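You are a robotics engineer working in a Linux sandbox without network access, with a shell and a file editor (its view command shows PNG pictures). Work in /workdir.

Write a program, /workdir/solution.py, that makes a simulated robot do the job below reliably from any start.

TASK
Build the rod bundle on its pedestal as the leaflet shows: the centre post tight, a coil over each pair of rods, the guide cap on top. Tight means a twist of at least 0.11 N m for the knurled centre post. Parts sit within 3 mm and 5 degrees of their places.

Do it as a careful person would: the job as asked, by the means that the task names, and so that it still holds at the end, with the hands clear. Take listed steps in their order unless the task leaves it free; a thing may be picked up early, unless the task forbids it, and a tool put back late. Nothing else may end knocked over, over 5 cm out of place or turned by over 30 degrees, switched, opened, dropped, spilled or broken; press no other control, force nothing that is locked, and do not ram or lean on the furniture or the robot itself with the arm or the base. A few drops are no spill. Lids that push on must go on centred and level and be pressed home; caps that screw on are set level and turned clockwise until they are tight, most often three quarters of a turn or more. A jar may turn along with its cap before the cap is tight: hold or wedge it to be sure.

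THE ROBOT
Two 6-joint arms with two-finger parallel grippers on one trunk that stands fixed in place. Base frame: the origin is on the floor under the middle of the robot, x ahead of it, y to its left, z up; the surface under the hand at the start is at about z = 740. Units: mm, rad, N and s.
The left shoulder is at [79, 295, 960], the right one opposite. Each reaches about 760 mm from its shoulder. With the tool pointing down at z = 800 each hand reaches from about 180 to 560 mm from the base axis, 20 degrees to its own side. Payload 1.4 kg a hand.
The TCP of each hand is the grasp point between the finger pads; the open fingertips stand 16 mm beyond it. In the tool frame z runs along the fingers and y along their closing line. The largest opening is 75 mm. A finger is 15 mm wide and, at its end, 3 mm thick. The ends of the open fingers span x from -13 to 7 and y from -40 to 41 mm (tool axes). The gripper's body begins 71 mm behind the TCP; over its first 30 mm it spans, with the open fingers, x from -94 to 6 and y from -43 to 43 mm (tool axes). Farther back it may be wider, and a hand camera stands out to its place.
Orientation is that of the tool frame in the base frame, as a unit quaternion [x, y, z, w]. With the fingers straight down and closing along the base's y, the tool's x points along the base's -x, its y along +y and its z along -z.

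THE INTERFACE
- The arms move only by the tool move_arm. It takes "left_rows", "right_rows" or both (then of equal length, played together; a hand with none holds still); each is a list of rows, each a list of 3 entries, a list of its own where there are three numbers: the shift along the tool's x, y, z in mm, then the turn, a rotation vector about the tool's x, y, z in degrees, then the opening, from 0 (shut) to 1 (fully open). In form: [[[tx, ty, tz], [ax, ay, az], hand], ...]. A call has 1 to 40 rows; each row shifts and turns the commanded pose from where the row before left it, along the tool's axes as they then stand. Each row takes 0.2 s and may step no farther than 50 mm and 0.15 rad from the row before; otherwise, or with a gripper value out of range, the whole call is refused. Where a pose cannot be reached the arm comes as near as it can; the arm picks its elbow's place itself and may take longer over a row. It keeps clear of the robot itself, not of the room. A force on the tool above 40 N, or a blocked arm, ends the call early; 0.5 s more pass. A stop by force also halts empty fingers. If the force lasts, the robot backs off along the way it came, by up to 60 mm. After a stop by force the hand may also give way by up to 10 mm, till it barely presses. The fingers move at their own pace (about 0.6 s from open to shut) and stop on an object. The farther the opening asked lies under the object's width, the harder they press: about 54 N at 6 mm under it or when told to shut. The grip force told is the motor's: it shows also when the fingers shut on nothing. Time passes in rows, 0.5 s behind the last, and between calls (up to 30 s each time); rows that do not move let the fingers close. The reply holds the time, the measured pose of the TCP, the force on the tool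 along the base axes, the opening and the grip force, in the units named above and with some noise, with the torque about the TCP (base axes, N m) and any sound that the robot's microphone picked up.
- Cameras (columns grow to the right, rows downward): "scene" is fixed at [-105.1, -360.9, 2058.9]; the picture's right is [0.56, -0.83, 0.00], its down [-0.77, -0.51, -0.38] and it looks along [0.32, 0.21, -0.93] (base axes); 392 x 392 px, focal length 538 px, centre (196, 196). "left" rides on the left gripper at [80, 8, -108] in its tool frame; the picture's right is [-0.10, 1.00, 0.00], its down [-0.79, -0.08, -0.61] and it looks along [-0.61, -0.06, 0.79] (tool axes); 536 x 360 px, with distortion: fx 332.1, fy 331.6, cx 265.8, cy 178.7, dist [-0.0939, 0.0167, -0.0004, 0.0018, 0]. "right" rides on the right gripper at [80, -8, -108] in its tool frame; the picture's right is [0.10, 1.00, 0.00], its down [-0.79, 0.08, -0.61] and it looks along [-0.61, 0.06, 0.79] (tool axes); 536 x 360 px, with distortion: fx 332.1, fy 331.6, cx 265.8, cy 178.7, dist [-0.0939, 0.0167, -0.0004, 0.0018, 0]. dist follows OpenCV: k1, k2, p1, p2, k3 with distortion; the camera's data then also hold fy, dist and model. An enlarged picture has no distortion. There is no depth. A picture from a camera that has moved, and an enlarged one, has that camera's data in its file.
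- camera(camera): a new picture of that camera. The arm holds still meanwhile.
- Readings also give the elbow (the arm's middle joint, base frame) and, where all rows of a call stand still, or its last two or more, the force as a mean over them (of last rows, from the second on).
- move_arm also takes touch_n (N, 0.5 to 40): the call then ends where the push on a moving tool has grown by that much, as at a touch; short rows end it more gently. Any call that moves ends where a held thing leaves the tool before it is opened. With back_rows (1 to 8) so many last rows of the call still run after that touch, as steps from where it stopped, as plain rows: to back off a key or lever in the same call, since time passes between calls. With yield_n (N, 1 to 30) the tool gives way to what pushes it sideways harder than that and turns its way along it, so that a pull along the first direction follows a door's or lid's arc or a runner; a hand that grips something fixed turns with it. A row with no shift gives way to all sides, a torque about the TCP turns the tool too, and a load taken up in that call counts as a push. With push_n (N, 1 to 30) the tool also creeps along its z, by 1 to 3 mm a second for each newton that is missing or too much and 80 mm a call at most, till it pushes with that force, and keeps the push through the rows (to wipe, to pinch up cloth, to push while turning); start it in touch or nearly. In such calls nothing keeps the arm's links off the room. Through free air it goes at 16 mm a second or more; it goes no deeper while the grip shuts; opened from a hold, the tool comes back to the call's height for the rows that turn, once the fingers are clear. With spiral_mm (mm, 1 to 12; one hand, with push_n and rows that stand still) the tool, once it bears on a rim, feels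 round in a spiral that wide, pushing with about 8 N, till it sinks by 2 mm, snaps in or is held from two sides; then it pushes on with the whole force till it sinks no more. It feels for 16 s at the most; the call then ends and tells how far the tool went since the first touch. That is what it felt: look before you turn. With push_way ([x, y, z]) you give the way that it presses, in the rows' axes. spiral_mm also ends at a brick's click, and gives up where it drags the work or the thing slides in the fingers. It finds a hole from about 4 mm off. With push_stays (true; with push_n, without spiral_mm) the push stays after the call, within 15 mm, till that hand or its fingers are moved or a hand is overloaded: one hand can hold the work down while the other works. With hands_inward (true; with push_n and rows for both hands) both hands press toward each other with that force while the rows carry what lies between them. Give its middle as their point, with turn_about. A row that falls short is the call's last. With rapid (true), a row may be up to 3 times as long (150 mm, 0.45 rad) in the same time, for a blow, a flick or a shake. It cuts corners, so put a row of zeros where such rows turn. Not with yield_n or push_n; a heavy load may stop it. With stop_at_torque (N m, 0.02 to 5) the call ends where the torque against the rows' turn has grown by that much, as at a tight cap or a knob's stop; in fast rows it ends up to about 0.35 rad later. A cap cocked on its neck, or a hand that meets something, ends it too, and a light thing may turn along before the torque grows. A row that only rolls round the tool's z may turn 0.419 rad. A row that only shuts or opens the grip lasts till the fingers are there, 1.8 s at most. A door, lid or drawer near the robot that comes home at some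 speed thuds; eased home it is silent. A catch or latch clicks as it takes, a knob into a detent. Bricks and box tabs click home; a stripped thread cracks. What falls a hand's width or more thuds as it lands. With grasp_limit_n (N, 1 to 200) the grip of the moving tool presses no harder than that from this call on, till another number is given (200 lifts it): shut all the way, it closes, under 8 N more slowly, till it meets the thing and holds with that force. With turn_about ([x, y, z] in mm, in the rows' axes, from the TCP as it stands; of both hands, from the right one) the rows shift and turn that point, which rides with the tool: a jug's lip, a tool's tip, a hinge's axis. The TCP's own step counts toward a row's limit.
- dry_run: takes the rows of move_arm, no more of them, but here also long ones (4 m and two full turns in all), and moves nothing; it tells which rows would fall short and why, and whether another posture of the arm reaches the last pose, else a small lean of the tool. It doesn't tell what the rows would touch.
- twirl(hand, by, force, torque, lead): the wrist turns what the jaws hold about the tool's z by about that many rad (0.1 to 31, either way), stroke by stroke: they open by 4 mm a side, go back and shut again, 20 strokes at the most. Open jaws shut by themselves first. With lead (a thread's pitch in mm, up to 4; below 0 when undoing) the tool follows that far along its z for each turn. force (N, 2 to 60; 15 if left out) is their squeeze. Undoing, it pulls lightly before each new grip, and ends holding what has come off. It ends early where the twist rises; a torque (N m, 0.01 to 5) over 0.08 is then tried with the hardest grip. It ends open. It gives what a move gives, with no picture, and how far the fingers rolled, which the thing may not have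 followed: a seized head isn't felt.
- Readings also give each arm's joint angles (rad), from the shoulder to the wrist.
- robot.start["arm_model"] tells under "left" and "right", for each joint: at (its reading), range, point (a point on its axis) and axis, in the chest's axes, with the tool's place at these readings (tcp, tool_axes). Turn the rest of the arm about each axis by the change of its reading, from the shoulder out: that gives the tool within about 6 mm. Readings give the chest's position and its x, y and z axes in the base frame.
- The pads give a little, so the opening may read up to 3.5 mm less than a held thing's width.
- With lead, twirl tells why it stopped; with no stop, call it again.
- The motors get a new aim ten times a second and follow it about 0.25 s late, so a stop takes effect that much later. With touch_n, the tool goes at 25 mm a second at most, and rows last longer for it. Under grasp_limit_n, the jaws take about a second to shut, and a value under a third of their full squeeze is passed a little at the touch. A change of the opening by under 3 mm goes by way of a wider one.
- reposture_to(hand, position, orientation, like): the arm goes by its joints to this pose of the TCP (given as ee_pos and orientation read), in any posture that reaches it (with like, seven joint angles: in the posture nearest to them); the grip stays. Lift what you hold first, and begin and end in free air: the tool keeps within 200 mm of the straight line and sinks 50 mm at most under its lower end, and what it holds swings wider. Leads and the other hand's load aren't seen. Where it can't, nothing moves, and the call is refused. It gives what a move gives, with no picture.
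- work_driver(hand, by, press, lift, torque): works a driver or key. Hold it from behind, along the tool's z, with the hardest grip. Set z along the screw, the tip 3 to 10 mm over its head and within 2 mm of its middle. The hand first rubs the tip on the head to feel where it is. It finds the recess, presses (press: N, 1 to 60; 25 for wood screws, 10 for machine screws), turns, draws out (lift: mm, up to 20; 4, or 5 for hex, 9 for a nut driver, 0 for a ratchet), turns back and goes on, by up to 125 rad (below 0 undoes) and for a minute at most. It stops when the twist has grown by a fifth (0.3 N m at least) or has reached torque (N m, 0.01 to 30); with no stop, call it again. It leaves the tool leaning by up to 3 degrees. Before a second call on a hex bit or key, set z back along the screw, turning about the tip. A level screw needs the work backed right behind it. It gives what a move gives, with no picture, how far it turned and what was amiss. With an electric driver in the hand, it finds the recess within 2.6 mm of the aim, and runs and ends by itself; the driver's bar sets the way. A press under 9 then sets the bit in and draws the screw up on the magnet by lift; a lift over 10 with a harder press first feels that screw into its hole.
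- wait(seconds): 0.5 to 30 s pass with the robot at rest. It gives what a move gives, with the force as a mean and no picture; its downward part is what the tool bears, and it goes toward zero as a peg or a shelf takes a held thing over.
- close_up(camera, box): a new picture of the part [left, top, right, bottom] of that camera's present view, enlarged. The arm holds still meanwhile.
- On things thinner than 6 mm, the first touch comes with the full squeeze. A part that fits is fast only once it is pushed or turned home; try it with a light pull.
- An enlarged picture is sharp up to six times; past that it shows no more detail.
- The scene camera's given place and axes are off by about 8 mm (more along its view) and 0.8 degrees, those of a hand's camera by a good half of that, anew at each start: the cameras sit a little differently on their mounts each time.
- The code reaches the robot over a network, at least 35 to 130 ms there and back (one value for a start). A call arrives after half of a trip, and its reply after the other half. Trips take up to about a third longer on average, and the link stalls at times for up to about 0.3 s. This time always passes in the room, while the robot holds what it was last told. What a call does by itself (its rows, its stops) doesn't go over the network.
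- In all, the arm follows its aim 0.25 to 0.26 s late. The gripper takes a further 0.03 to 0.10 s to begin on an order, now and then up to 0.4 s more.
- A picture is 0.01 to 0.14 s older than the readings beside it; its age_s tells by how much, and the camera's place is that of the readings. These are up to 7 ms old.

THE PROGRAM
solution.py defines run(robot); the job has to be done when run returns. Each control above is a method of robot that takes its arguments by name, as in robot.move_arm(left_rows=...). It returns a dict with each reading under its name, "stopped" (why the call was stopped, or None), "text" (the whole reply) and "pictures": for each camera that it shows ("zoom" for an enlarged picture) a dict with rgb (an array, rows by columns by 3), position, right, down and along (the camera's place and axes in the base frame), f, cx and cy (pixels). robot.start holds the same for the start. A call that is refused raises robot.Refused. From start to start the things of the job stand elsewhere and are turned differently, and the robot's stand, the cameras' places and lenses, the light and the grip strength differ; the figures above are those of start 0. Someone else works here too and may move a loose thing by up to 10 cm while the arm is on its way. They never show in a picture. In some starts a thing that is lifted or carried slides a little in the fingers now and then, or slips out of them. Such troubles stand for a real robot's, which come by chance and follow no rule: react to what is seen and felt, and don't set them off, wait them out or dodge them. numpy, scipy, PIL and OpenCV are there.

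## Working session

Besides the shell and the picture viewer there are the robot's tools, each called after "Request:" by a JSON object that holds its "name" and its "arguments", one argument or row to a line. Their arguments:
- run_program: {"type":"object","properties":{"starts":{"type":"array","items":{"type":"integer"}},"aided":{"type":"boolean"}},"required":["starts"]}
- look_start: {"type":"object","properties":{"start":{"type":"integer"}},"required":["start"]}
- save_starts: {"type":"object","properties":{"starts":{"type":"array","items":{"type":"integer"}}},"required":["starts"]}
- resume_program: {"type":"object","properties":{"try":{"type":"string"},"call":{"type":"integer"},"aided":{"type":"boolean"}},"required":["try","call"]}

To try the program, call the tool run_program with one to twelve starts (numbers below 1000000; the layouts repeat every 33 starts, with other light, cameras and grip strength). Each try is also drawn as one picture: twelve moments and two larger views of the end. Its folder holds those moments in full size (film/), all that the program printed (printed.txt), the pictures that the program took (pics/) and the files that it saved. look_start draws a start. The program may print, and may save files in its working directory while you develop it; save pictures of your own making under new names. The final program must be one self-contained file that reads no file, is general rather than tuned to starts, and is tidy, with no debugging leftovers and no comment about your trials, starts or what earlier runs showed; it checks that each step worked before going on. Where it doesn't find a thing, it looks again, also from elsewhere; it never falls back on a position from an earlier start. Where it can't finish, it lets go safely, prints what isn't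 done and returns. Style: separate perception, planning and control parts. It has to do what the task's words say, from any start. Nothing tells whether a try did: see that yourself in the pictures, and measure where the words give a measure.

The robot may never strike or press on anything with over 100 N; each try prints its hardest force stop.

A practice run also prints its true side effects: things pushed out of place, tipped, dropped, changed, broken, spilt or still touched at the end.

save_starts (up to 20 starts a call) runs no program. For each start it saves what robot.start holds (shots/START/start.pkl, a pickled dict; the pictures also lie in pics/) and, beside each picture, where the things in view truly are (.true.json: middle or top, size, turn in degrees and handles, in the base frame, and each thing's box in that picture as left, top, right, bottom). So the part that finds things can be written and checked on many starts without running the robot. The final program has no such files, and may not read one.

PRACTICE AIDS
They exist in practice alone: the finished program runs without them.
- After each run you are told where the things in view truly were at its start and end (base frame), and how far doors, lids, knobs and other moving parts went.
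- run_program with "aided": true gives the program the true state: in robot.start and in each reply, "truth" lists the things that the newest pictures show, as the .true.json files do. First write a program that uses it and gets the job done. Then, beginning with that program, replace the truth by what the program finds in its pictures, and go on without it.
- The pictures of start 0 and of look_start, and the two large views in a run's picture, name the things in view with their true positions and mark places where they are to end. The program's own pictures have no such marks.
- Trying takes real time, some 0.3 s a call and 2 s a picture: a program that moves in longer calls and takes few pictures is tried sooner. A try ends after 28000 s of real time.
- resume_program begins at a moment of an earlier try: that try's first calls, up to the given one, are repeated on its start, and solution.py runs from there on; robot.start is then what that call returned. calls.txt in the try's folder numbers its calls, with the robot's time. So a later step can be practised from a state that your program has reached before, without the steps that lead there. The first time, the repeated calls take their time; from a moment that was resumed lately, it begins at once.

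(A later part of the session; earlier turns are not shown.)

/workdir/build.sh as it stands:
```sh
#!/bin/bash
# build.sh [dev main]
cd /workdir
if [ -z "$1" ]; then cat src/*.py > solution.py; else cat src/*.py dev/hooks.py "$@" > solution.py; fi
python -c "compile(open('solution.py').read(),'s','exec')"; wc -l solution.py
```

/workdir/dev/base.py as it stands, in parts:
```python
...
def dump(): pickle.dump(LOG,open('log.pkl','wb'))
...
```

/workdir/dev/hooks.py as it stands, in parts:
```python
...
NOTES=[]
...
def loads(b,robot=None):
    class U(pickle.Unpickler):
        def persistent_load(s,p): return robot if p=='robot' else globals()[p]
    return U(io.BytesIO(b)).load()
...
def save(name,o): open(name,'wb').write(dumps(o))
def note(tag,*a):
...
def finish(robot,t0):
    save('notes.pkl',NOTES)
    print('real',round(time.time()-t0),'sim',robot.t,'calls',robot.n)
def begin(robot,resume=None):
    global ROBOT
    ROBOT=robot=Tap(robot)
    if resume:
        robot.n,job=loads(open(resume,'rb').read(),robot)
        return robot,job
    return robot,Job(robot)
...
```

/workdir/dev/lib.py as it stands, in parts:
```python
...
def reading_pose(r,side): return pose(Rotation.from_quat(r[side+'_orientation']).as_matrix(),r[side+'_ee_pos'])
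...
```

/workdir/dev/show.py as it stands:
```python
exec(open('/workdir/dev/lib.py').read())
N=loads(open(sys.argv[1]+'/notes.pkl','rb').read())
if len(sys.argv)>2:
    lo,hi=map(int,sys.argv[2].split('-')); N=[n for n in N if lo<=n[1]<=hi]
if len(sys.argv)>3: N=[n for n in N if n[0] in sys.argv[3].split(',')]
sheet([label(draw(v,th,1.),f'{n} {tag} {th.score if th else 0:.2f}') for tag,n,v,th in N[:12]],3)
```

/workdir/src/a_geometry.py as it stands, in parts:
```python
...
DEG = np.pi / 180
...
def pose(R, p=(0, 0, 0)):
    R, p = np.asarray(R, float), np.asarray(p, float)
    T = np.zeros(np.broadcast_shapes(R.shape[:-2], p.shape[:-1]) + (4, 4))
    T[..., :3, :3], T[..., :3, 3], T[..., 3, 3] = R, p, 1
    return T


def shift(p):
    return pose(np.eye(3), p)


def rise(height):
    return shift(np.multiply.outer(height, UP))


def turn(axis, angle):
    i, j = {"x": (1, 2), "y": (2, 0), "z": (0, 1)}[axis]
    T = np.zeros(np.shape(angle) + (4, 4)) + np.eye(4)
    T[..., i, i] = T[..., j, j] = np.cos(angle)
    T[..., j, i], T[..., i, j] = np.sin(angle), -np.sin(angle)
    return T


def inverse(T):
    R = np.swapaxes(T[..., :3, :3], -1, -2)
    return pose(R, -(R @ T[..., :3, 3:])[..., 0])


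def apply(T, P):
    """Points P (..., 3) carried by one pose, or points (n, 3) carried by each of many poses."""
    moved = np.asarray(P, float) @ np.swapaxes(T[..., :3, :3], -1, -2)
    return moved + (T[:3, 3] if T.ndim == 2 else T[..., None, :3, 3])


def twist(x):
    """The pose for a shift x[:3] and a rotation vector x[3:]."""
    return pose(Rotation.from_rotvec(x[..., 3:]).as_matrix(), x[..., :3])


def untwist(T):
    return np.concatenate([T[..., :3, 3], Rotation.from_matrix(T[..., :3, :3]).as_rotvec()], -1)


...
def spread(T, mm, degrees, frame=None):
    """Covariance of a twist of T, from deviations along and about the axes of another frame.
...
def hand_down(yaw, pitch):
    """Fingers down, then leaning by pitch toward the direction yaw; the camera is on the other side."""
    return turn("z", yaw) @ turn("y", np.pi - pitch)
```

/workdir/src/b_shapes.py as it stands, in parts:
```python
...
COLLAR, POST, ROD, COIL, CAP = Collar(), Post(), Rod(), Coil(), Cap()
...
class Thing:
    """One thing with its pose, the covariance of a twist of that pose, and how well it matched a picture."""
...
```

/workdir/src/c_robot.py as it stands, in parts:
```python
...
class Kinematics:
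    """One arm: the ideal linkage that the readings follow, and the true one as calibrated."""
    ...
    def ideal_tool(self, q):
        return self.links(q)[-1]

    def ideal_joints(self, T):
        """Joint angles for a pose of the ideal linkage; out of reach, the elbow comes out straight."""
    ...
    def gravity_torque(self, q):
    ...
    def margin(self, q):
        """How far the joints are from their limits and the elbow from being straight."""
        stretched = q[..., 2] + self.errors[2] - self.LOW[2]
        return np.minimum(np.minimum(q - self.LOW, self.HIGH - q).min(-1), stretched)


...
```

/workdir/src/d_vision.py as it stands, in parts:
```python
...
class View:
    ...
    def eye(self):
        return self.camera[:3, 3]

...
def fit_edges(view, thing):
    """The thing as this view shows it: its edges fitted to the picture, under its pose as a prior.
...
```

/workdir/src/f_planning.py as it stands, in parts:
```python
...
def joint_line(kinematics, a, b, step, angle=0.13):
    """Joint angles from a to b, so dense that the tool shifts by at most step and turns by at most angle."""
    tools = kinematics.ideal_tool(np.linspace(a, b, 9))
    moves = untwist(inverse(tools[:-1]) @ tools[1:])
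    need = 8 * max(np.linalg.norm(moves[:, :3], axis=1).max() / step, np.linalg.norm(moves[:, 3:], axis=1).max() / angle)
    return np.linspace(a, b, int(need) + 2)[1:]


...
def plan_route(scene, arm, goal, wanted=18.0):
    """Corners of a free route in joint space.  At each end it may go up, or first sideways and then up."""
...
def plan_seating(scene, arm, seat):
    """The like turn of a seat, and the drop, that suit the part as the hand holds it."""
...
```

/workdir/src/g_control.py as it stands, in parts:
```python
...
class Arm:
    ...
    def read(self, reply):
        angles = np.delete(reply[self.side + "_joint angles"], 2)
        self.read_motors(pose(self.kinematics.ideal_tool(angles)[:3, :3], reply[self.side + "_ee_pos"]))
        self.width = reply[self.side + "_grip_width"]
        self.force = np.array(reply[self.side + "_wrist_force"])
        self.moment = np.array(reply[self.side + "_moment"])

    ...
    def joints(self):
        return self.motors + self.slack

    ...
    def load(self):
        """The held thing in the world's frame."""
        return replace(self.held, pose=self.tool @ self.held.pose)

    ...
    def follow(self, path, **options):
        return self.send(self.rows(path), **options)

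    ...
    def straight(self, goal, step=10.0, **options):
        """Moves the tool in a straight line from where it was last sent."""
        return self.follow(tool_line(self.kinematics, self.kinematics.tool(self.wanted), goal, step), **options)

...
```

Request:
{"name": "run_program", "arguments": {
  "starts": [29]
}}

```text
start 29: the program ran to its end; ended at 135 s after 76 calls; force stops 0; side effects: none; picture: runs/011_start29/film.png
truly, at the start (base frame, mm): rod collar middle [266.0, -331.0, 776.0], turned -169.0 degrees; blue-tipped rod middle [386.0, 262.0, 810.0], turned -90.0 degrees; blue-tipped rod middle [386.0, 224.0, 810.0], turned -90.0 degrees; blue-tipped rod middle [386.0, 186.0, 810.0], turned -90.0 degrees; blue-tipped rod middle [386.0, 148.0, 810.0], turned -90.0 degrees; blue-tipped rod middle [430.0, 262.0, 810.0], turned -90.0 degrees; blue-tipped rod middle [430.0, 224.0, 810.0], turned -90.0 degrees; blue-tipped rod middle [430.0, 186.0, 810.0], turned -90.0 degrees; blue-tipped rod middle [430.0, 148.0, 810.0], turned -90.0 degrees; tied copper coil middle [623.0, 342.0, 757.0], turned -95.0 degrees; tied copper coil middle [479.0, 337.0, 757.0], turned 169.0 degrees; tied copper coil middle [481.0, 201.0, 762.0], turned 56.0 degrees; tied copper coil middle [213.0, 80.0, 757.0], turned -163.0 degrees; guide cap middle [412.0, -384.0, 762.0], turned 111.0 degrees; knurled centre post middle [229.0, -114.0, 772.0], turned -81.0 degrees; setting pedestal middle [380.0, -10.0, 761.0], turned -90.0 degrees
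truly, at the end (base frame, mm): rod collar middle [380.0, -10.0, 805.0], turned 90.0 degrees; blue-tipped rod middle [386.0, 262.0, 810.0], turned -90.0 degrees; blue-tipped rod middle [386.0, 224.0, 810.0], turned -90.0 degrees; blue-tipped rod middle [386.0, 186.0, 810.0], turned -90.0 degrees; blue-tipped rod middle [386.0, 148.0, 810.0], turned -90.0 degrees; blue-tipped rod middle [430.0, 262.0, 810.0], turned -90.0 degrees; blue-tipped rod middle [430.0, 224.0, 810.0], turned -90.0 degrees; blue-tipped rod middle [430.0, 186.0, 810.0], turned -90.0 degrees; blue-tipped rod middle [430.0, 148.0, 810.0], turned -90.0 degrees; tied copper coil middle [623.0, 342.0, 757.0], turned -95.0 degrees; tied copper coil middle [479.0, 337.0, 757.0], turned 169.0 degrees; tied copper coil middle [481.0, 201.0, 762.0], turned 56.0 degrees; tied copper coil middle [213.0, 80.0, 757.0], turned -163.0 degrees; guide cap middle [412.0, -384.0, 762.0], turned 111.0 degrees; knurled centre post middle [229.0, -114.0, 772.0], turned -81.0 degrees; setting pedestal middle [380.0, -10.0, 761.0], turned -90.0 degrees
checkpoint 53
[53 95s] stock: pedestal [385.5 -12.  756. ] tilt 0.0 sc 0.89
[53 95s] stock: leaflet [627.2  -1.3 873.4] tilt 0.0 sc 0.00
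[53 95s] stock: rack [416.  205.1 756.8] tilt 0.5 sc 0.97
[53 95s] stock: collar [ 272.2 -333.9  779.5] tilt 18.0 sc 0.93
[53 95s] stock: post [ 235.5 -117.8  775.5] tilt 1.4 sc 0.99
[53 95s] stock: cap [ 417.2 -389.6  761.8] tilt 5.3 sc 0.90
[53 95s] stock: coil [485.3 338.2 760.2] tilt 2.1 sc 0.92
[53 95s] stock: coil [629.4 343.1 760.1] tilt 1.5 sc 0.87
[53 95s] stock: coil [219.1  77.6 758. ] tilt 1.7 sc 1.00
[53 95s] stock: coil [493.1 209.8 754.5] tilt 83.4 sc 0.89
[56 105s] inspect: collar [ 270.3 -335.2  777.4] tilt 18.2 sc 0.98
[56 105s] grasp: right cost 2.4 w 24/48 pitch -20 h 13 collar [ 270.3 -335.2  777.4] tilt 18.2 sc 0.98
[58 108s] pregrasp: collar [ 269.6 -334.6  777.4] tilt 18.2 sc 0.90
[62 114s] closed: 0.38 23.40 [-1.8 -0.1 -0.1 -0.  -0.4 -0.7]
[64 116s] held: collar [ 268.3 -331.4  820.7] tilt 18.1 sc 0.91 [-0.7 -0.4  0.2  0.3  0.2 -0.2]
checkpoint 64
[66 124s] held: collar [385.9 -22.9 817.6] tilt 3.0 sc 0.68 [ 1.   0.5 -0.2  0.1 -0.4 -0.3]
[66 124s] base: pedestal [385.  -11.8 755.9] tilt 0.1 sc 0.98 [-0.5  0.2 -0.1  0.1 -0.  -0. ]
[71 129s] entry: 2.02 0 [-0.2 -0.8 13.8] [ 0.6 -1.2 -6.1]
[72 131s] in: [ 1.3 -2.1 11.5] [ 0.6 -1.   0.9]
[73 132s] down: [ 1.4 -2.1 11.1] [ 0.6 -1.2  2.5]
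[76 135s] placed: collar [385.7 -11.9 808. ] tilt 0.5 sc 0.91 [ 0.7  0.1  1.8 -0.3  0.   0. ]
[76 135s] under: pedestal [385.9 -12.3 756.6] tilt 0.4 sc 1.00
checkpoint 76
real 185 sim 135.0 calls 76
```

```bash
cd /workdir && tail -25 runs/011_start29/calls.txt | cut -c1-300; python dev/show.py runs/011_start29
```

```text
52 95.0 s move_arm
53 95.1 s close_up
54 101.5 s move_arm
55 105.3 s move_arm
56 105.4 s close_up
57 108.4 s move_arm
58 108.5 s close_up
59 109.9 s move_arm
60 111.5 s move_arm
61 112.5 s move_arm
62 113.7 s move_arm
63 115.5 s move_arm
64 115.6 s close_up
65 123.9 s move_arm
66 124.0 s close_up
67 125.4 s move_arm
68 126.4 s move_arm
69 127.4 s move_arm
70 128.4 s move_arm
71 129.4 s move_arm
72 131.0 s move_arm
73 132.2 s move_arm
74 133.2 s move_arm
75 135.0 s move_arm
76 135.1 s close_up
```

View /workdir/v/a.png

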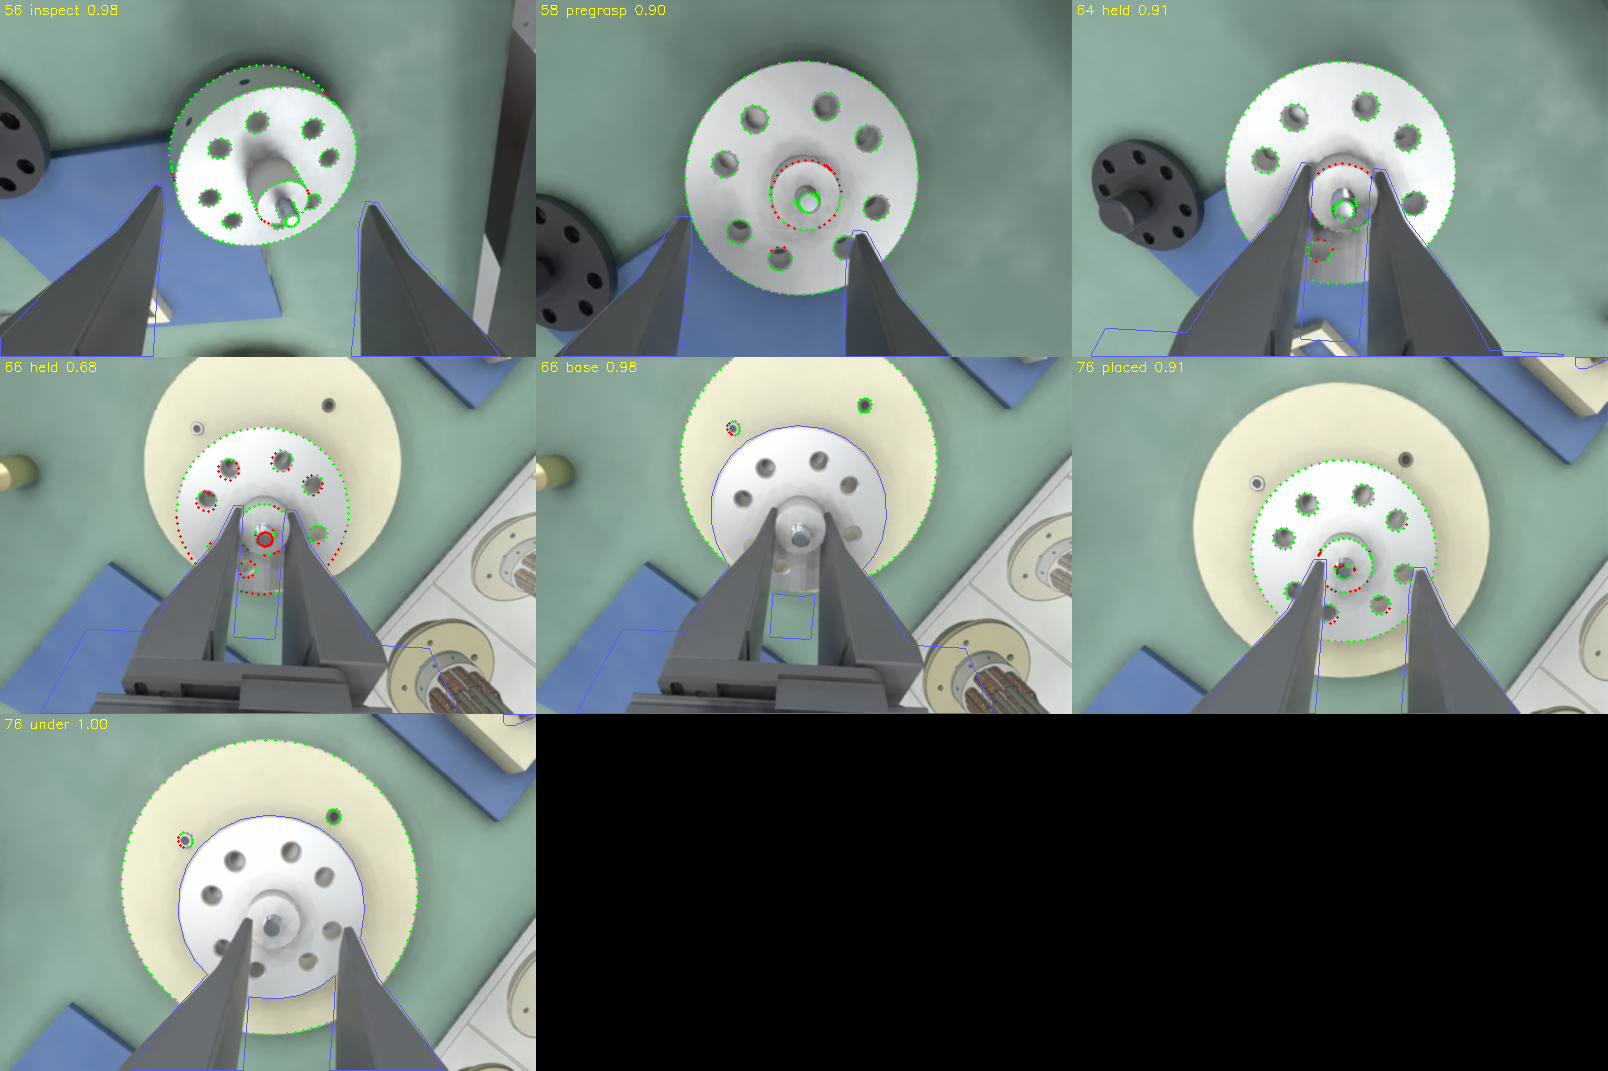

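```bash
cd /workdir && cat > dev/t9.py <<'E'
exec(open('dev/lib.py').read())
class R: n=0;t=0
ROBOT=R()
n,job=loads(open('runs/011_start29/job_64.pkl','rb').read())
N=loads(open('runs/011_start29/notes.pkl','rb').read())
arm=job.arms[1]; place=rise(34.)
alike,drop=plan_seating(job.scene,arm,job.pedestal.pose@place)
T=rise(9+14.)@job.pedestal.pose@place@alike@inverse(arm.held.pose); q=arm.kinematics.joints(T)
v=[x for x in N if x[1]==66][0][2]; q1=arm.kinematics.joints(v.camera@inverse(arm.mount))
print('start',arm.joints/DEG,'wanted',arm.wanted/DEG,'lead',arm.lead/DEG);print('goal',q/DEG,'\nact-goal',(q1-q)/DEG, 'torque',arm.kinematics.gravity_torque(arm.joints),arm.kinematics.gravity_torque(q))
tool=v.camera@inverse(arm.mount); L=Thing(COLLAR,tool@arm.held.pose); L.cov=spread(L.pose,3,4)
s=fit_edges(v,L); s=fit_edges(v,Thing(COLLAR,s.pose,L.cov)); note('refit',s,untwist(inverse(tool)@s.pose@inverse(arm.held.pose)))
for leg in plan_route(job.scene,arm,q): print(len(leg),leg[-1]/DEG,arm.kinematics.tool(leg[-1])[:3,3])
E
python dev/t9.py
```

```text
start [  7.48   2.84 138.22  39.2  100.44 -31.4 ] wanted [  7.41   2.72 137.96  39.36 101.24 -31.63] lead [ 0.08 -0.58 -0.7   0.42 -0.26 -0.32]
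goal [28.21 41.4  84.79 55.39 69.11 88.29] 
act-goal [-0.34  0.6   0.39  0.43  3.03  0.23] torque [ 0.    4.28  3.9  -0.07 -0.13  0.01] [ 0.    9.64  4.5  -0.04  0.26  0.  ]
[0 0s] refit: collar [385.9 -22.9 816.2] tilt 1.4 sc 0.88 [-0.2 -0.1  1.7 -0.8  2.5  1.5]
2 [  7.48   2.84 138.23  39.2  100.44 -31.4 ] [ 265.5  -329.05  840.84]
1 [28.17 39.41 82.2  59.99 69.11 88.25] [387.73 -15.96 873.35]
4 [28.21 41.4  84.79 55.39 69.11 88.29] [387.72 -15.96 848.47]
```

```bash
cd /workdir && cat > dev/k2.py <<'E'
exec(open('dev/lib.py').read())
def jac(k,q):
    T=k.ideal_tool(q); Ts=k.ideal_tool(q+1e-5*np.eye(6))
    return np.c_[(Ts[:,:3,3]-T[:3,3])/1e-5/1000, Rotation.from_matrix(Ts[:,:3,:3]@T[:3,:3].T).as_rotvec()/1e-5].T
for run in sys.argv[1:]:
  start,log=pickle.load(open(run+'/log.pkl','rb'))
  for side in('left','right'):
    k=Kinematics(side); cmd=reading_pose(start,side); E=[];TAU=[]
    for name,kw,r in log:
        if name!='move_arm' or side+'_rows' not in kw: continue
        for row in kw[side+'_rows']: cmd=cmd@twist(np.r_[row[0],np.array(row[1])*DEG])
        q=np.delete(r[side+'_joint angles'],2); q=k.ideal_joints(pose(k.ideal_tool(q)[:3,:3],r[side+'_ee_pos']))
        E.append(k.ideal_joints(cmd)-q); TAU.append(jac(k,q).T@np.r_[r[side+'_wrist_force'],r[side+'_moment']])
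    E=np.array(E);TAU=np.array(TAU)
    print(run,side,len(E))
    for j in range(6):
        c=np.polyfit(E[:,j],TAU[:,j],1); print('  j',j,'kp %.1f off %.2f'%tuple(c),'corr %.2f'%np.corrcoef(E[:,j],TAU[:,j])[0,1],'E mean %.2f sd %.2f'%(E[:,j].mean()/DEG,E[:,j].std()/DEG),'tau sd %.2f'%TAU[:,j].std())
    if run==sys.argv[1] and side=='right': print(np.c_[E/DEG,TAU])
E
python dev/k2.py runs/010_start29 runs/010_start17
```

```text
runs/010_start29 left 14
  j 0 kp -12.3 off 0.02 corr -0.18 E mean 0.03 sd 0.24 tau sd 0.29
  j 1 kp 15.7 off 0.13 corr 0.49 E mean -0.12 sd 0.57 tau sd 0.32
  j 2 kp -75.3 off 0.12 corr -0.76 E mean 0.03 sd 0.48 tau sd 0.83
  j 3 kp 49.4 off 0.27 corr 0.52 E mean -0.21 sd 0.39 tau sd 0.65
  j 4 kp -1.8 off 0.02 corr -0.11 E mean -0.06 sd 0.36 tau sd 0.11
  j 5 kp -15.2 off -0.03 corr -0.59 E mean 0.12 sd 0.29 tau sd 0.13
runs/010_start29 right 15
  j 0 kp -9.5 off -0.04 corr -0.22 E mean 0.03 sd 0.35 tau sd 0.27
  j 1 kp 20.8 off 0.20 corr 0.47 E mean -0.12 sd 0.51 tau sd 0.39
  j 2 kp -66.2 off 0.15 corr -0.62 E mean 0.05 sd 0.55 tau sd 1.02
  j 3 kp 74.4 off 0.18 corr 0.51 E mean -0.10 sd 0.30 tau sd 0.76
  j 4 kp 3.6 off 0.03 corr 0.26 E mean 0.01 sd 0.42 tau sd 0.10
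  j 5 kp -5.2 off -0.02 corr -0.31 E mean 0.06 sd 0.42 tau sd 0.12
[[ 0.16 -0.65  0.5  -0.06 -0.26 -0.06  0.16  0.15 -0.6  -0.67 -0.08  0.03]
 [ 0.17 -0.66  0.45 -0.11 -0.26  0.06  0.25  0.06 -0.46 -0.51 -0.16  0.1 ]
 [ 0.02  0.03  0.01  0.13 -0.15 -0.46 -0.05  0.55  0.97  0.45 -0.04  0.09]
 [ 0.52  0.02 -0.12 -0.44  0.15  0.6  -0.3  -0.08 -0.78 -0.65  0.16 -0.08]
 [ 0.14 -0.45  0.72  0.11  0.35  0.52 -0.03 -0.31 -0.92 -0.57 -0.02  0.06]
 [-0.33  0.22  0.13 -0.24 -0.33  0.18  0.2   0.31  1.24  0.97  0.09 -0.2 ]
 [ 0.4  -0.93  0.85 -0.58  0.47 -0.07 -0.1  -0.18 -0.91 -0.61 -0.01  0.05]
 [-0.05  0.11 -0.31  0.36 -0.42 -0.44  0.45  0.18  0.89  0.7  -0.01  0.14]
 [ 0.3   0.93 -1.09 -0.1   0.49  0.57 -0.28 -0.02  0.93  0.94  0.07  0.11]
 [-0.2  -0.61  0.55 -0.48 -0.24  0.04 -0.13 -0.34 -0.95 -0.59  0.11 -0.08]
 [ 0.11 -0.31  0.65 -0.62  0.4   0.31 -0.32 -0.25 -1.18 -0.69  0.18 -0.06]
 [-0.22  0.63 -0.39 -0.03  0.37 -0.15 -0.65  0.76  1.7   0.97  0.12 -0.16]
 [-0.08 -0.44 -0.63  0.21 -0.45  0.36 -0.05  0.61  0.55  0.04  0.19 -0.06]
 [ 0.42  0.39 -0.11  0.24  0.75  0.33  0.05  0.97  1.67  1.52  0.01 -0.29]
 [-0.94 -0.03 -0.48  0.07 -0.72 -0.94  0.18 -0.08 -0.71 -0.58 -0.1   0.05]]
runs/010_start17 left 14
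  j 0 kp -15.9 off 0.05 corr -0.09 E mean 0.01 sd 0.13 tau sd 0.42
  j 1 kp 22.8 off 0.18 corr 0.52 E mean 0.03 sd 0.71 tau sd 0.54
  j 2 kp -21.7 off 0.30 corr -0.29 E mean -0.01 sd 0.79 tau sd 1.02
  j 3 kp 22.5 off 0.43 corr 0.25 E mean -0.16 sd 0.52 tau sd 0.82
  j 4 kp 1.9 off 0.01 corr 0.13 E mean -0.03 sd 0.42 tau sd 0.10
  j 5 kp -8.3 off -0.00 corr -0.24 E mean 0.13 sd 0.28 tau sd 0.17
runs/010_start17 right 15
  j 0 kp -19.2 off -0.00 corr -0.37 E mean -0.12 sd 0.27 tau sd 0.25
  j 1 kp 17.9 off 0.03 corr 0.72 E mean -0.11 sd 0.59 tau sd 0.26
  j 2 kp -79.1 off 0.01 corr -0.84 E mean 0.04 sd 0.50 tau sd 0.81
  j 3 kp 61.2 off -0.08 corr 0.57 E mean 0.07 sd 0.31 tau sd 0.58
  j 4 kp 1.6 off 0.02 corr 0.13 E mean -0.06 sd 0.40 tau sd 0.09
  j 5 kp -13.5 off -0.06 corr -0.61 E mean -0.10 sd 0.27 tau sd 0.11
```

```bash
cd /workdir && python - <<'E'
s=open('dev/hooks.py').read()
s=s.replace("    save('notes.pkl',NOTES)\n","    save('notes.pkl',NOTES); pickle.dump((robot.start,[(n,k,{a:b for a,b in r.items() if a!='pictures'}) for n,k,r in robot.log]),open('log.pkl','wb'))\n")
open('dev/hooks.py','w').write(s)
E
cat > dev/m3.py <<'E'
def run(robot):
    t0=time.time(); robot,job=begin(robot,'/workdir/runs/011_start29/job_64.pkl')
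    try:
        arm=job.arms[1]; k=arm.kinematics
        out=[]; cmd=arm.wanted+arm.lead
        def go(q):
            arm.follow(joint_line(k,arm.wanted,q,30,0.12)); out.append((arm.wanted+arm.lead,arm.motors,arm.force,arm.moment)); print((arm.joints-q)/DEG,arm.force,arm.moment)
        arm.straight(rise(80.)@arm.tool)
        for x,y,yaw,pitch in((330,-300,0,0),(480,-300,0,20),(400,-300,0,45),(380,-300,60,30),(380,-300,-60,30),(300,-300,0,-20),(380,-300,90,0),(380,-300,-90,15),(330,-300,0,0)):
            go(k.joints(shift((x,y,900))@hand_down(yaw*DEG,pitch*DEG)))
        print('press')
        for x,y,yaw,pitch in((330,-480,0,-20),(500,-480,60,-20)):
            T=shift((x,y,740+33+25))@turn('z',yaw*DEG); H=arm.held.pose
            # level collar with the hand's yaw
            G=inverse(H); a=np.arctan2(*(-G[:2,0])[::-1]); T=T@turn('z',-a)@G
            q=k.joints(T); print('margin',k.margin(q))
            if k.margin(q)<0.05: T=shift((-70,0,0))@T; q=k.joints(T); print(k.margin(q))
            go(k.joints(rise(60.)@T))
            for dz in(0,-10,-20,-26,-32,-38,-44,-50,-38,-26,0,60):
                go(k.joints(rise(float(dz))@T)); print('    ',dz,arm.load.pose[:3,3])
        pickle.dump(out,open('out.pkl','wb'))
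    except Exception: traceback.print_exc(file=sys.stdout)
    finish(robot,t0)
E
./build.sh dev/m3.py
```

```text
1656 solution.py
```

Request:
{"name": "resume_program", "arguments": {
  "try": "011_start29",
  "call": 64
}}

```text
start 29: the program ran to its end; ended at 178 s after 36 calls; force stops 0; side effects: rods collar is still touched; picture: runs/012_start29/film.png
truly, at the start (base frame, mm): rod collar middle [266.0, -331.0, 776.0], turned -169.0 degrees; blue-tipped rod middle [386.0, 262.0, 810.0], turned -90.0 degrees; blue-tipped rod middle [386.0, 224.0, 810.0], turned -90.0 degrees; blue-tipped rod middle [386.0, 186.0, 810.0], turned -90.0 degrees; blue-tipped rod middle [386.0, 148.0, 810.0], turned -90.0 degrees; blue-tipped rod middle [430.0, 262.0, 810.0], turned -90.0 degrees; blue-tipped rod middle [430.0, 224.0, 810.0], turned -90.0 degrees; blue-tipped rod middle [430.0, 186.0, 810.0], turned -90.0 degrees; blue-tipped rod middle [430.0, 148.0, 810.0], turned -90.0 degrees; tied copper coil middle [623.0, 342.0, 757.0], turned -95.0 degrees; tied copper coil middle [479.0, 337.0, 757.0], turned 169.0 degrees; tied copper coil middle [481.0, 201.0, 762.0], turned 56.0 degrees; tied copper coil middle [213.0, 80.0, 757.0], turned -163.0 degrees; guide cap middle [412.0, -384.0, 762.0], turned 111.0 degrees; knurled centre post middle [229.0, -114.0, 772.0], turned -81.0 degrees; setting pedestal middle [380.0, -10.0, 761.0], turned -90.0 degrees
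truly, at the end (base frame, mm): rod collar middle [496.0, -470.0, 832.0], turned -154.0 degrees; blue-tipped rod middle [386.0, 262.0, 810.0], turned -90.0 degrees; blue-tipped rod middle [386.0, 224.0, 810.0], turned -90.0 degrees; blue-tipped rod middle [386.0, 186.0, 810.0], turned -90.0 degrees; blue-tipped rod middle [386.0, 148.0, 810.0], turned -90.0 degrees; blue-tipped rod middle [430.0, 262.0, 810.0], turned -90.0 degrees; blue-tipped rod middle [430.0, 224.0, 810.0], turned -90.0 degrees; blue-tipped rod middle [430.0, 186.0, 810.0], turned -90.0 degrees; blue-tipped rod middle [430.0, 148.0, 810.0], turned -90.0 degrees; tied copper coil middle [623.0, 342.0, 757.0], turned -95.0 degrees; tied copper coil middle [479.0, 337.0, 757.0], turned 169.0 degrees; tied copper coil middle [481.0, 201.0, 762.0], turned 56.0 degrees; tied copper coil middle [213.0, 80.0, 757.0], turned -163.0 degrees; guide cap middle [412.0, -384.0, 762.0], turned 111.0 degrees; knurled centre post middle [229.0, -114.0, 772.0], turned -81.0 degrees; collar board middle [385.0, -255.0, 749.0], turned -98.0 degrees
-0.25 -0.64 -0.  ] [ 1.1 -0.5  2.3] [-0.05 -0.11 -0.01]
     -20 [ 333.2  -484.41  782.07]
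[-0.8  -1.47 -0.57  0.64 -0.52 -0.01] [1.7 0.1 4.3] [-0.05 -0.13  0.01]
     -26 [ 333.12 -484.79  781.78]
[-0.8  -1.97 -0.89  1.65 -0.24 -0.01] [0.8 0.6 7.1] [-0.05 -0.28  0.02]
     -32 [ 332.49 -485.46  781.2 ]
[-0.8  -2.49 -1.15  2.68  0.14  0.04] [ 0.1  0.9 10.2] [-0.05 -0.26 -0.03]
     -38 [ 331.55 -486.27  780.7 ]
[-0.63 -3.16 -1.26  3.44  0.39  0.1 ] [ 0.4  0.5 12.5] [ 0.1  -0.21 -0.05]
     -44 [ 331.9  -486.19  780.1 ]
[-0.61 -3.35 -2.08  4.87  0.55  0.12] [-0.1  2.7 14.4] [-0.04 -0.19 -0.02]
     -50 [ 332.11 -486.76  779.49]
[-0.61 -2.2  -1.44  3.07  0.55  0.12] [6.3 0.1 7.1] [ 0.02  0.02 -0.04]
     -38 [ 331.13 -486.23  780.75]
[-0.56 -0.78 -1.19  1.5   0.57  0.12] [1.3 0.5 1.3] [-0.05  0.05  0.  ]
     -26 [ 331.03 -485.92  781.66]
[-0.52  1.7  -0.69 -1.99  0.11  0.11] [ 3.1  0.  -5.8] [-0.03 -0.02  0.05]
     0 [ 334.6  -485.85  786.45]
[-0.43  1.19 -0.36 -2.35 -0.19  0.18] [ 4.6 -2.  -5.5] [-0.02  0.03  0.04]
     60 [ 336.92 -485.36  847.79]
margin 0.20281723251250572
[-0.27 -0.11  2.07 -2.09 -2.17  0.01] [-8.6  1.4 -4.4] [ 0.06 -0.03 -0.01]
[-0.29  1.82 -1.28 -0.12 -2.16 -0.08] [ 0.   0.1 -2. ] [ 0.03  0.01 -0.01]
     0 [ 501.13 -476.37  784.83]
[-0.02  1.09 -1.23  0.63 -0.85 -0.08] [6.2 0.1 0.1] [ 0.06  0.06 -0.02]
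     -10 [ 500.44 -477.81  782.96]
[ 0.08  0.05 -1.23  1.49 -0.56 -0.1 ] [1.5 1.6 3.3] [ 0.08  0.02 -0.01]
     -20 [ 500.41 -477.87  782.21]
[ 0.19 -0.64 -1.13  1.85 -0.27 -0.07] [2.9 0.8 4.3] [ 0.16 -0.14  0.03]
     -26 [ 500.93 -477.81  781.96]
[ 0.24 -1.05 -1.68  2.73 -0.14 -0.02] [-0.9  1.7  5.7] [ 0.16 -0.07  0.08]
     -32 [ 501.62 -477.89  781.94]
[ 0.49 -1.6  -1.68  3.31  0.47  0.23] [2.9 1.  7. ] [ 0.12 -0.11  0.08]
     -38 [ 501.69 -477.55  781.69]
[ 0.49 -2.04 -2.07  4.15  0.53  0.23] [-0.8  1.9  8.6] [ 0.16 -0.13  0.08]
     -44 [ 501.87 -477.76  781.26]
[ 0.6  -2.65 -1.84  4.65  1.07  0.33] [-4.6  3.  10. ] [ 0.15 -0.17  0.06]
     -50 [ 501.18 -478.18  780.43]
[ 0.6  -1.49 -1.85  3.42  0.78  0.34] [-11.1   2.6   3.2] [-0.08  0.03 -0.03]
     -38 [ 501.9  -477.49  782.01]
[ 0.6  -0.41 -1.41  1.89  0.6   0.34] [4.5 1.5 1.2] [-0.08  0.09 -0.03]
     -26 [ 502.18 -477.04  782.64]
[ 0.4   1.37  0.57 -1.27 -0.15  0.21] [-0.7  0.1 -4.9] [-0.11 -0.02 -0.01]
     0 [ 499.54 -476.21  784.05]
[ 0.22  0.43  2.28 -2.21 -0.9  -0.02] [ 2.5  0.1 -5.2] [-0.09  0.01  0.02]
     60 [ 500.26 -475.67  843.19]
real 102 sim 178.4 calls 100
```

```bash
cd /workdir && head -16 runs/012_start29/printed.txt; cat > dev/k3.py <<'E'
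exec(open('dev/lib.py').read())
n,job=loads(open('runs/011_start29/job_64.pkl','rb').read())
arm=job.arms[1];k=arm.kinematics; H=arm.held.pose
out=pickle.load(open('runs/012_start29/out.pkl','rb'))
def jz(q,p):
    return (apply(k.ideal_tool(q+1e-5*np.eye(6)),[p])[:,0]-apply(k.ideal_tool(q),p))/1e-5/1000
E=np.array([m-c for c,m,f,M in out]); 
A=np.array([jz(m,apply(H,(0,0,-12)))[:,2] for c,m,f,M in out]); F=np.array([f[2] for c,m,f,M in out])
free=list(range(11))+[21,22,23,34,35]
print(np.c_[E/DEG,A][free])
for j in range(1,5):
    print(j,'free slope rad/m',np.polyfit(A[free,j],E[free,j],1), np.std(A[free,j]),'all',np.polyfit(A[:,j]*F,E[:,j],1)**-1)
E
python dev/k3.py
```

```text
[-0.25  0.32  0.44 -1.02  0.11  0.57] [-4.   0.6 -5. ] [0.   0.11 0.01]
[-0.3   0.41  0.38  1.19 -0.1   0.43] [-3.6 -0.2 -4.3] [-0.03  0.05  0.01]
[-0.46  0.46  1.34  4.04 -0.14  0.44] [ 4.4  0.4 -4.8] [-0.02  0.17  0.03]
[-0.18  0.73  0.23  1.04  1.55  0.23] [-2.7  1.9 -5.4] [-0.14  0.05  0.  ]
[ 0.01  1.06 -0.23  0.99 -1.14  0.64] [-2.8 -2.3 -4.2] [0.13 0.06 0.01]
[-0.28  0.19 -0.19 -2.54 -0.18  0.37] [-3.   0.1 -5. ] [-0.01 -0.03  0.  ]
[-0.19  1.25 -0.05 -0.05 -0.57  0.31] [ 2.3  0.5 -5.3] [-0.03 -0.03 -0.03]
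[-0.39  0.69  0.09  0.48 -0.17  0.38] [ 4.4  1.3 -5.6] [0.05 0.02 0.03]
[-0.27  0.78  0.31 -0.9   0.11  0.3 ] [ 2.8 -0.2 -3.8] [-0.04  0.05 -0.04]
press
margin 0.3243868443145095
[-0.64  1.16 -1.27 -1.81 -0.7   0.23] [-5.7  2.8 -4.2] [ 0.   -0.09 -0.01]
[-0.69  0.65 -0.01 -2.21 -0.7   0.17] [-1.  -1.2 -2.7] [-0.01  0.07  0.02]
     0 [ 334.89 -484.22  789.78]
[-0.8   0.31  0.03 -1.73 -0.7   0.05] [-0.8  0.  -0.7] [-0.05 -0.14 -0.03]
     -10 [ 333.46 -484.28  782.47]Traceback (most recent call last):
  File "/workdir/dev/k3.py", line 10, in <module>
    print(np.c_[E/DEG,A][free])
          ~~~~~~~~~~~~~~^^^^^^
IndexError: index 35 is out of bounds for axis 0 with size 35
```

```bash
cd /workdir && sed -i 's/free=list(range(11))+\[21,22,23,34,35\]/free=list(range(10))+[21,22,34]/' dev/k3.py && python dev/k3.py
```

```text
[[-0.   -0.23  1.14 -0.62  0.46  0.32  0.   -0.25 -0.19  0.04 -0.    0.  ]
 [-0.18 -0.14  1.08  1.59  0.25  0.15  0.   -0.41 -0.29 -0.04 -0.    0.  ]
 [-0.21  1.01  0.64  4.44  0.21  0.19  0.   -0.32 -0.36 -0.14 -0.    0.  ]
 [ 0.07  0.18  0.93  0.64  1.9   0.48  0.   -0.29 -0.26 -0.02 -0.06  0.  ]
 [-0.24  0.66  0.47  1.39 -1.49  0.39  0.   -0.3  -0.27 -0.03  0.05 -0.  ]
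 [-0.03 -0.36  0.51 -2.94  0.17  0.62  0.   -0.22 -0.11  0.13 -0.    0.  ]
 [-0.44  1.8  -0.75  0.35 -0.66  0.56  0.   -0.29 -0.22  0.02  0.03  0.  ]
 [-0.14  1.24  0.46  0.08 -0.52  0.13  0.   -0.29 -0.23  0.01  0.01 -0.  ]
 [-0.4   1.33 -0.39 -0.5   0.46  0.55  0.   -0.25 -0.19  0.05 -0.    0.  ]
 [-0.39  0.61 -0.57 -2.21 -1.05  0.48  0.   -0.31 -0.13  0.12  0.04  0.  ]
 [ 0.03  1.74  0.34 -2.75 -0.63  0.49  0.   -0.3  -0.12  0.12  0.04  0.  ]
 [-0.52 -0.66  2.77 -2.49 -2.52  0.26  0.   -0.44 -0.2   0.05  0.09  0.  ]
 [-0.2   0.98  2.98 -2.61 -1.37  0.23  0.   -0.44 -0.2   0.05  0.09  0.  ]]
1 free slope rad/m [0.04 0.02] 0.06632131569626248 all [  78.19 -235.24]
2 free slope rad/m [-0.04  0.01] 0.06721271787671987 all [ 45.98 -84.46]
3 free slope rad/m [-0.49  0.01] 0.07154757828401156 all [ 15.96 187.94]
4 free slope rad/m [-0.45  0.  ] 0.03940759914954032 all [  41.16 -100.98]
```

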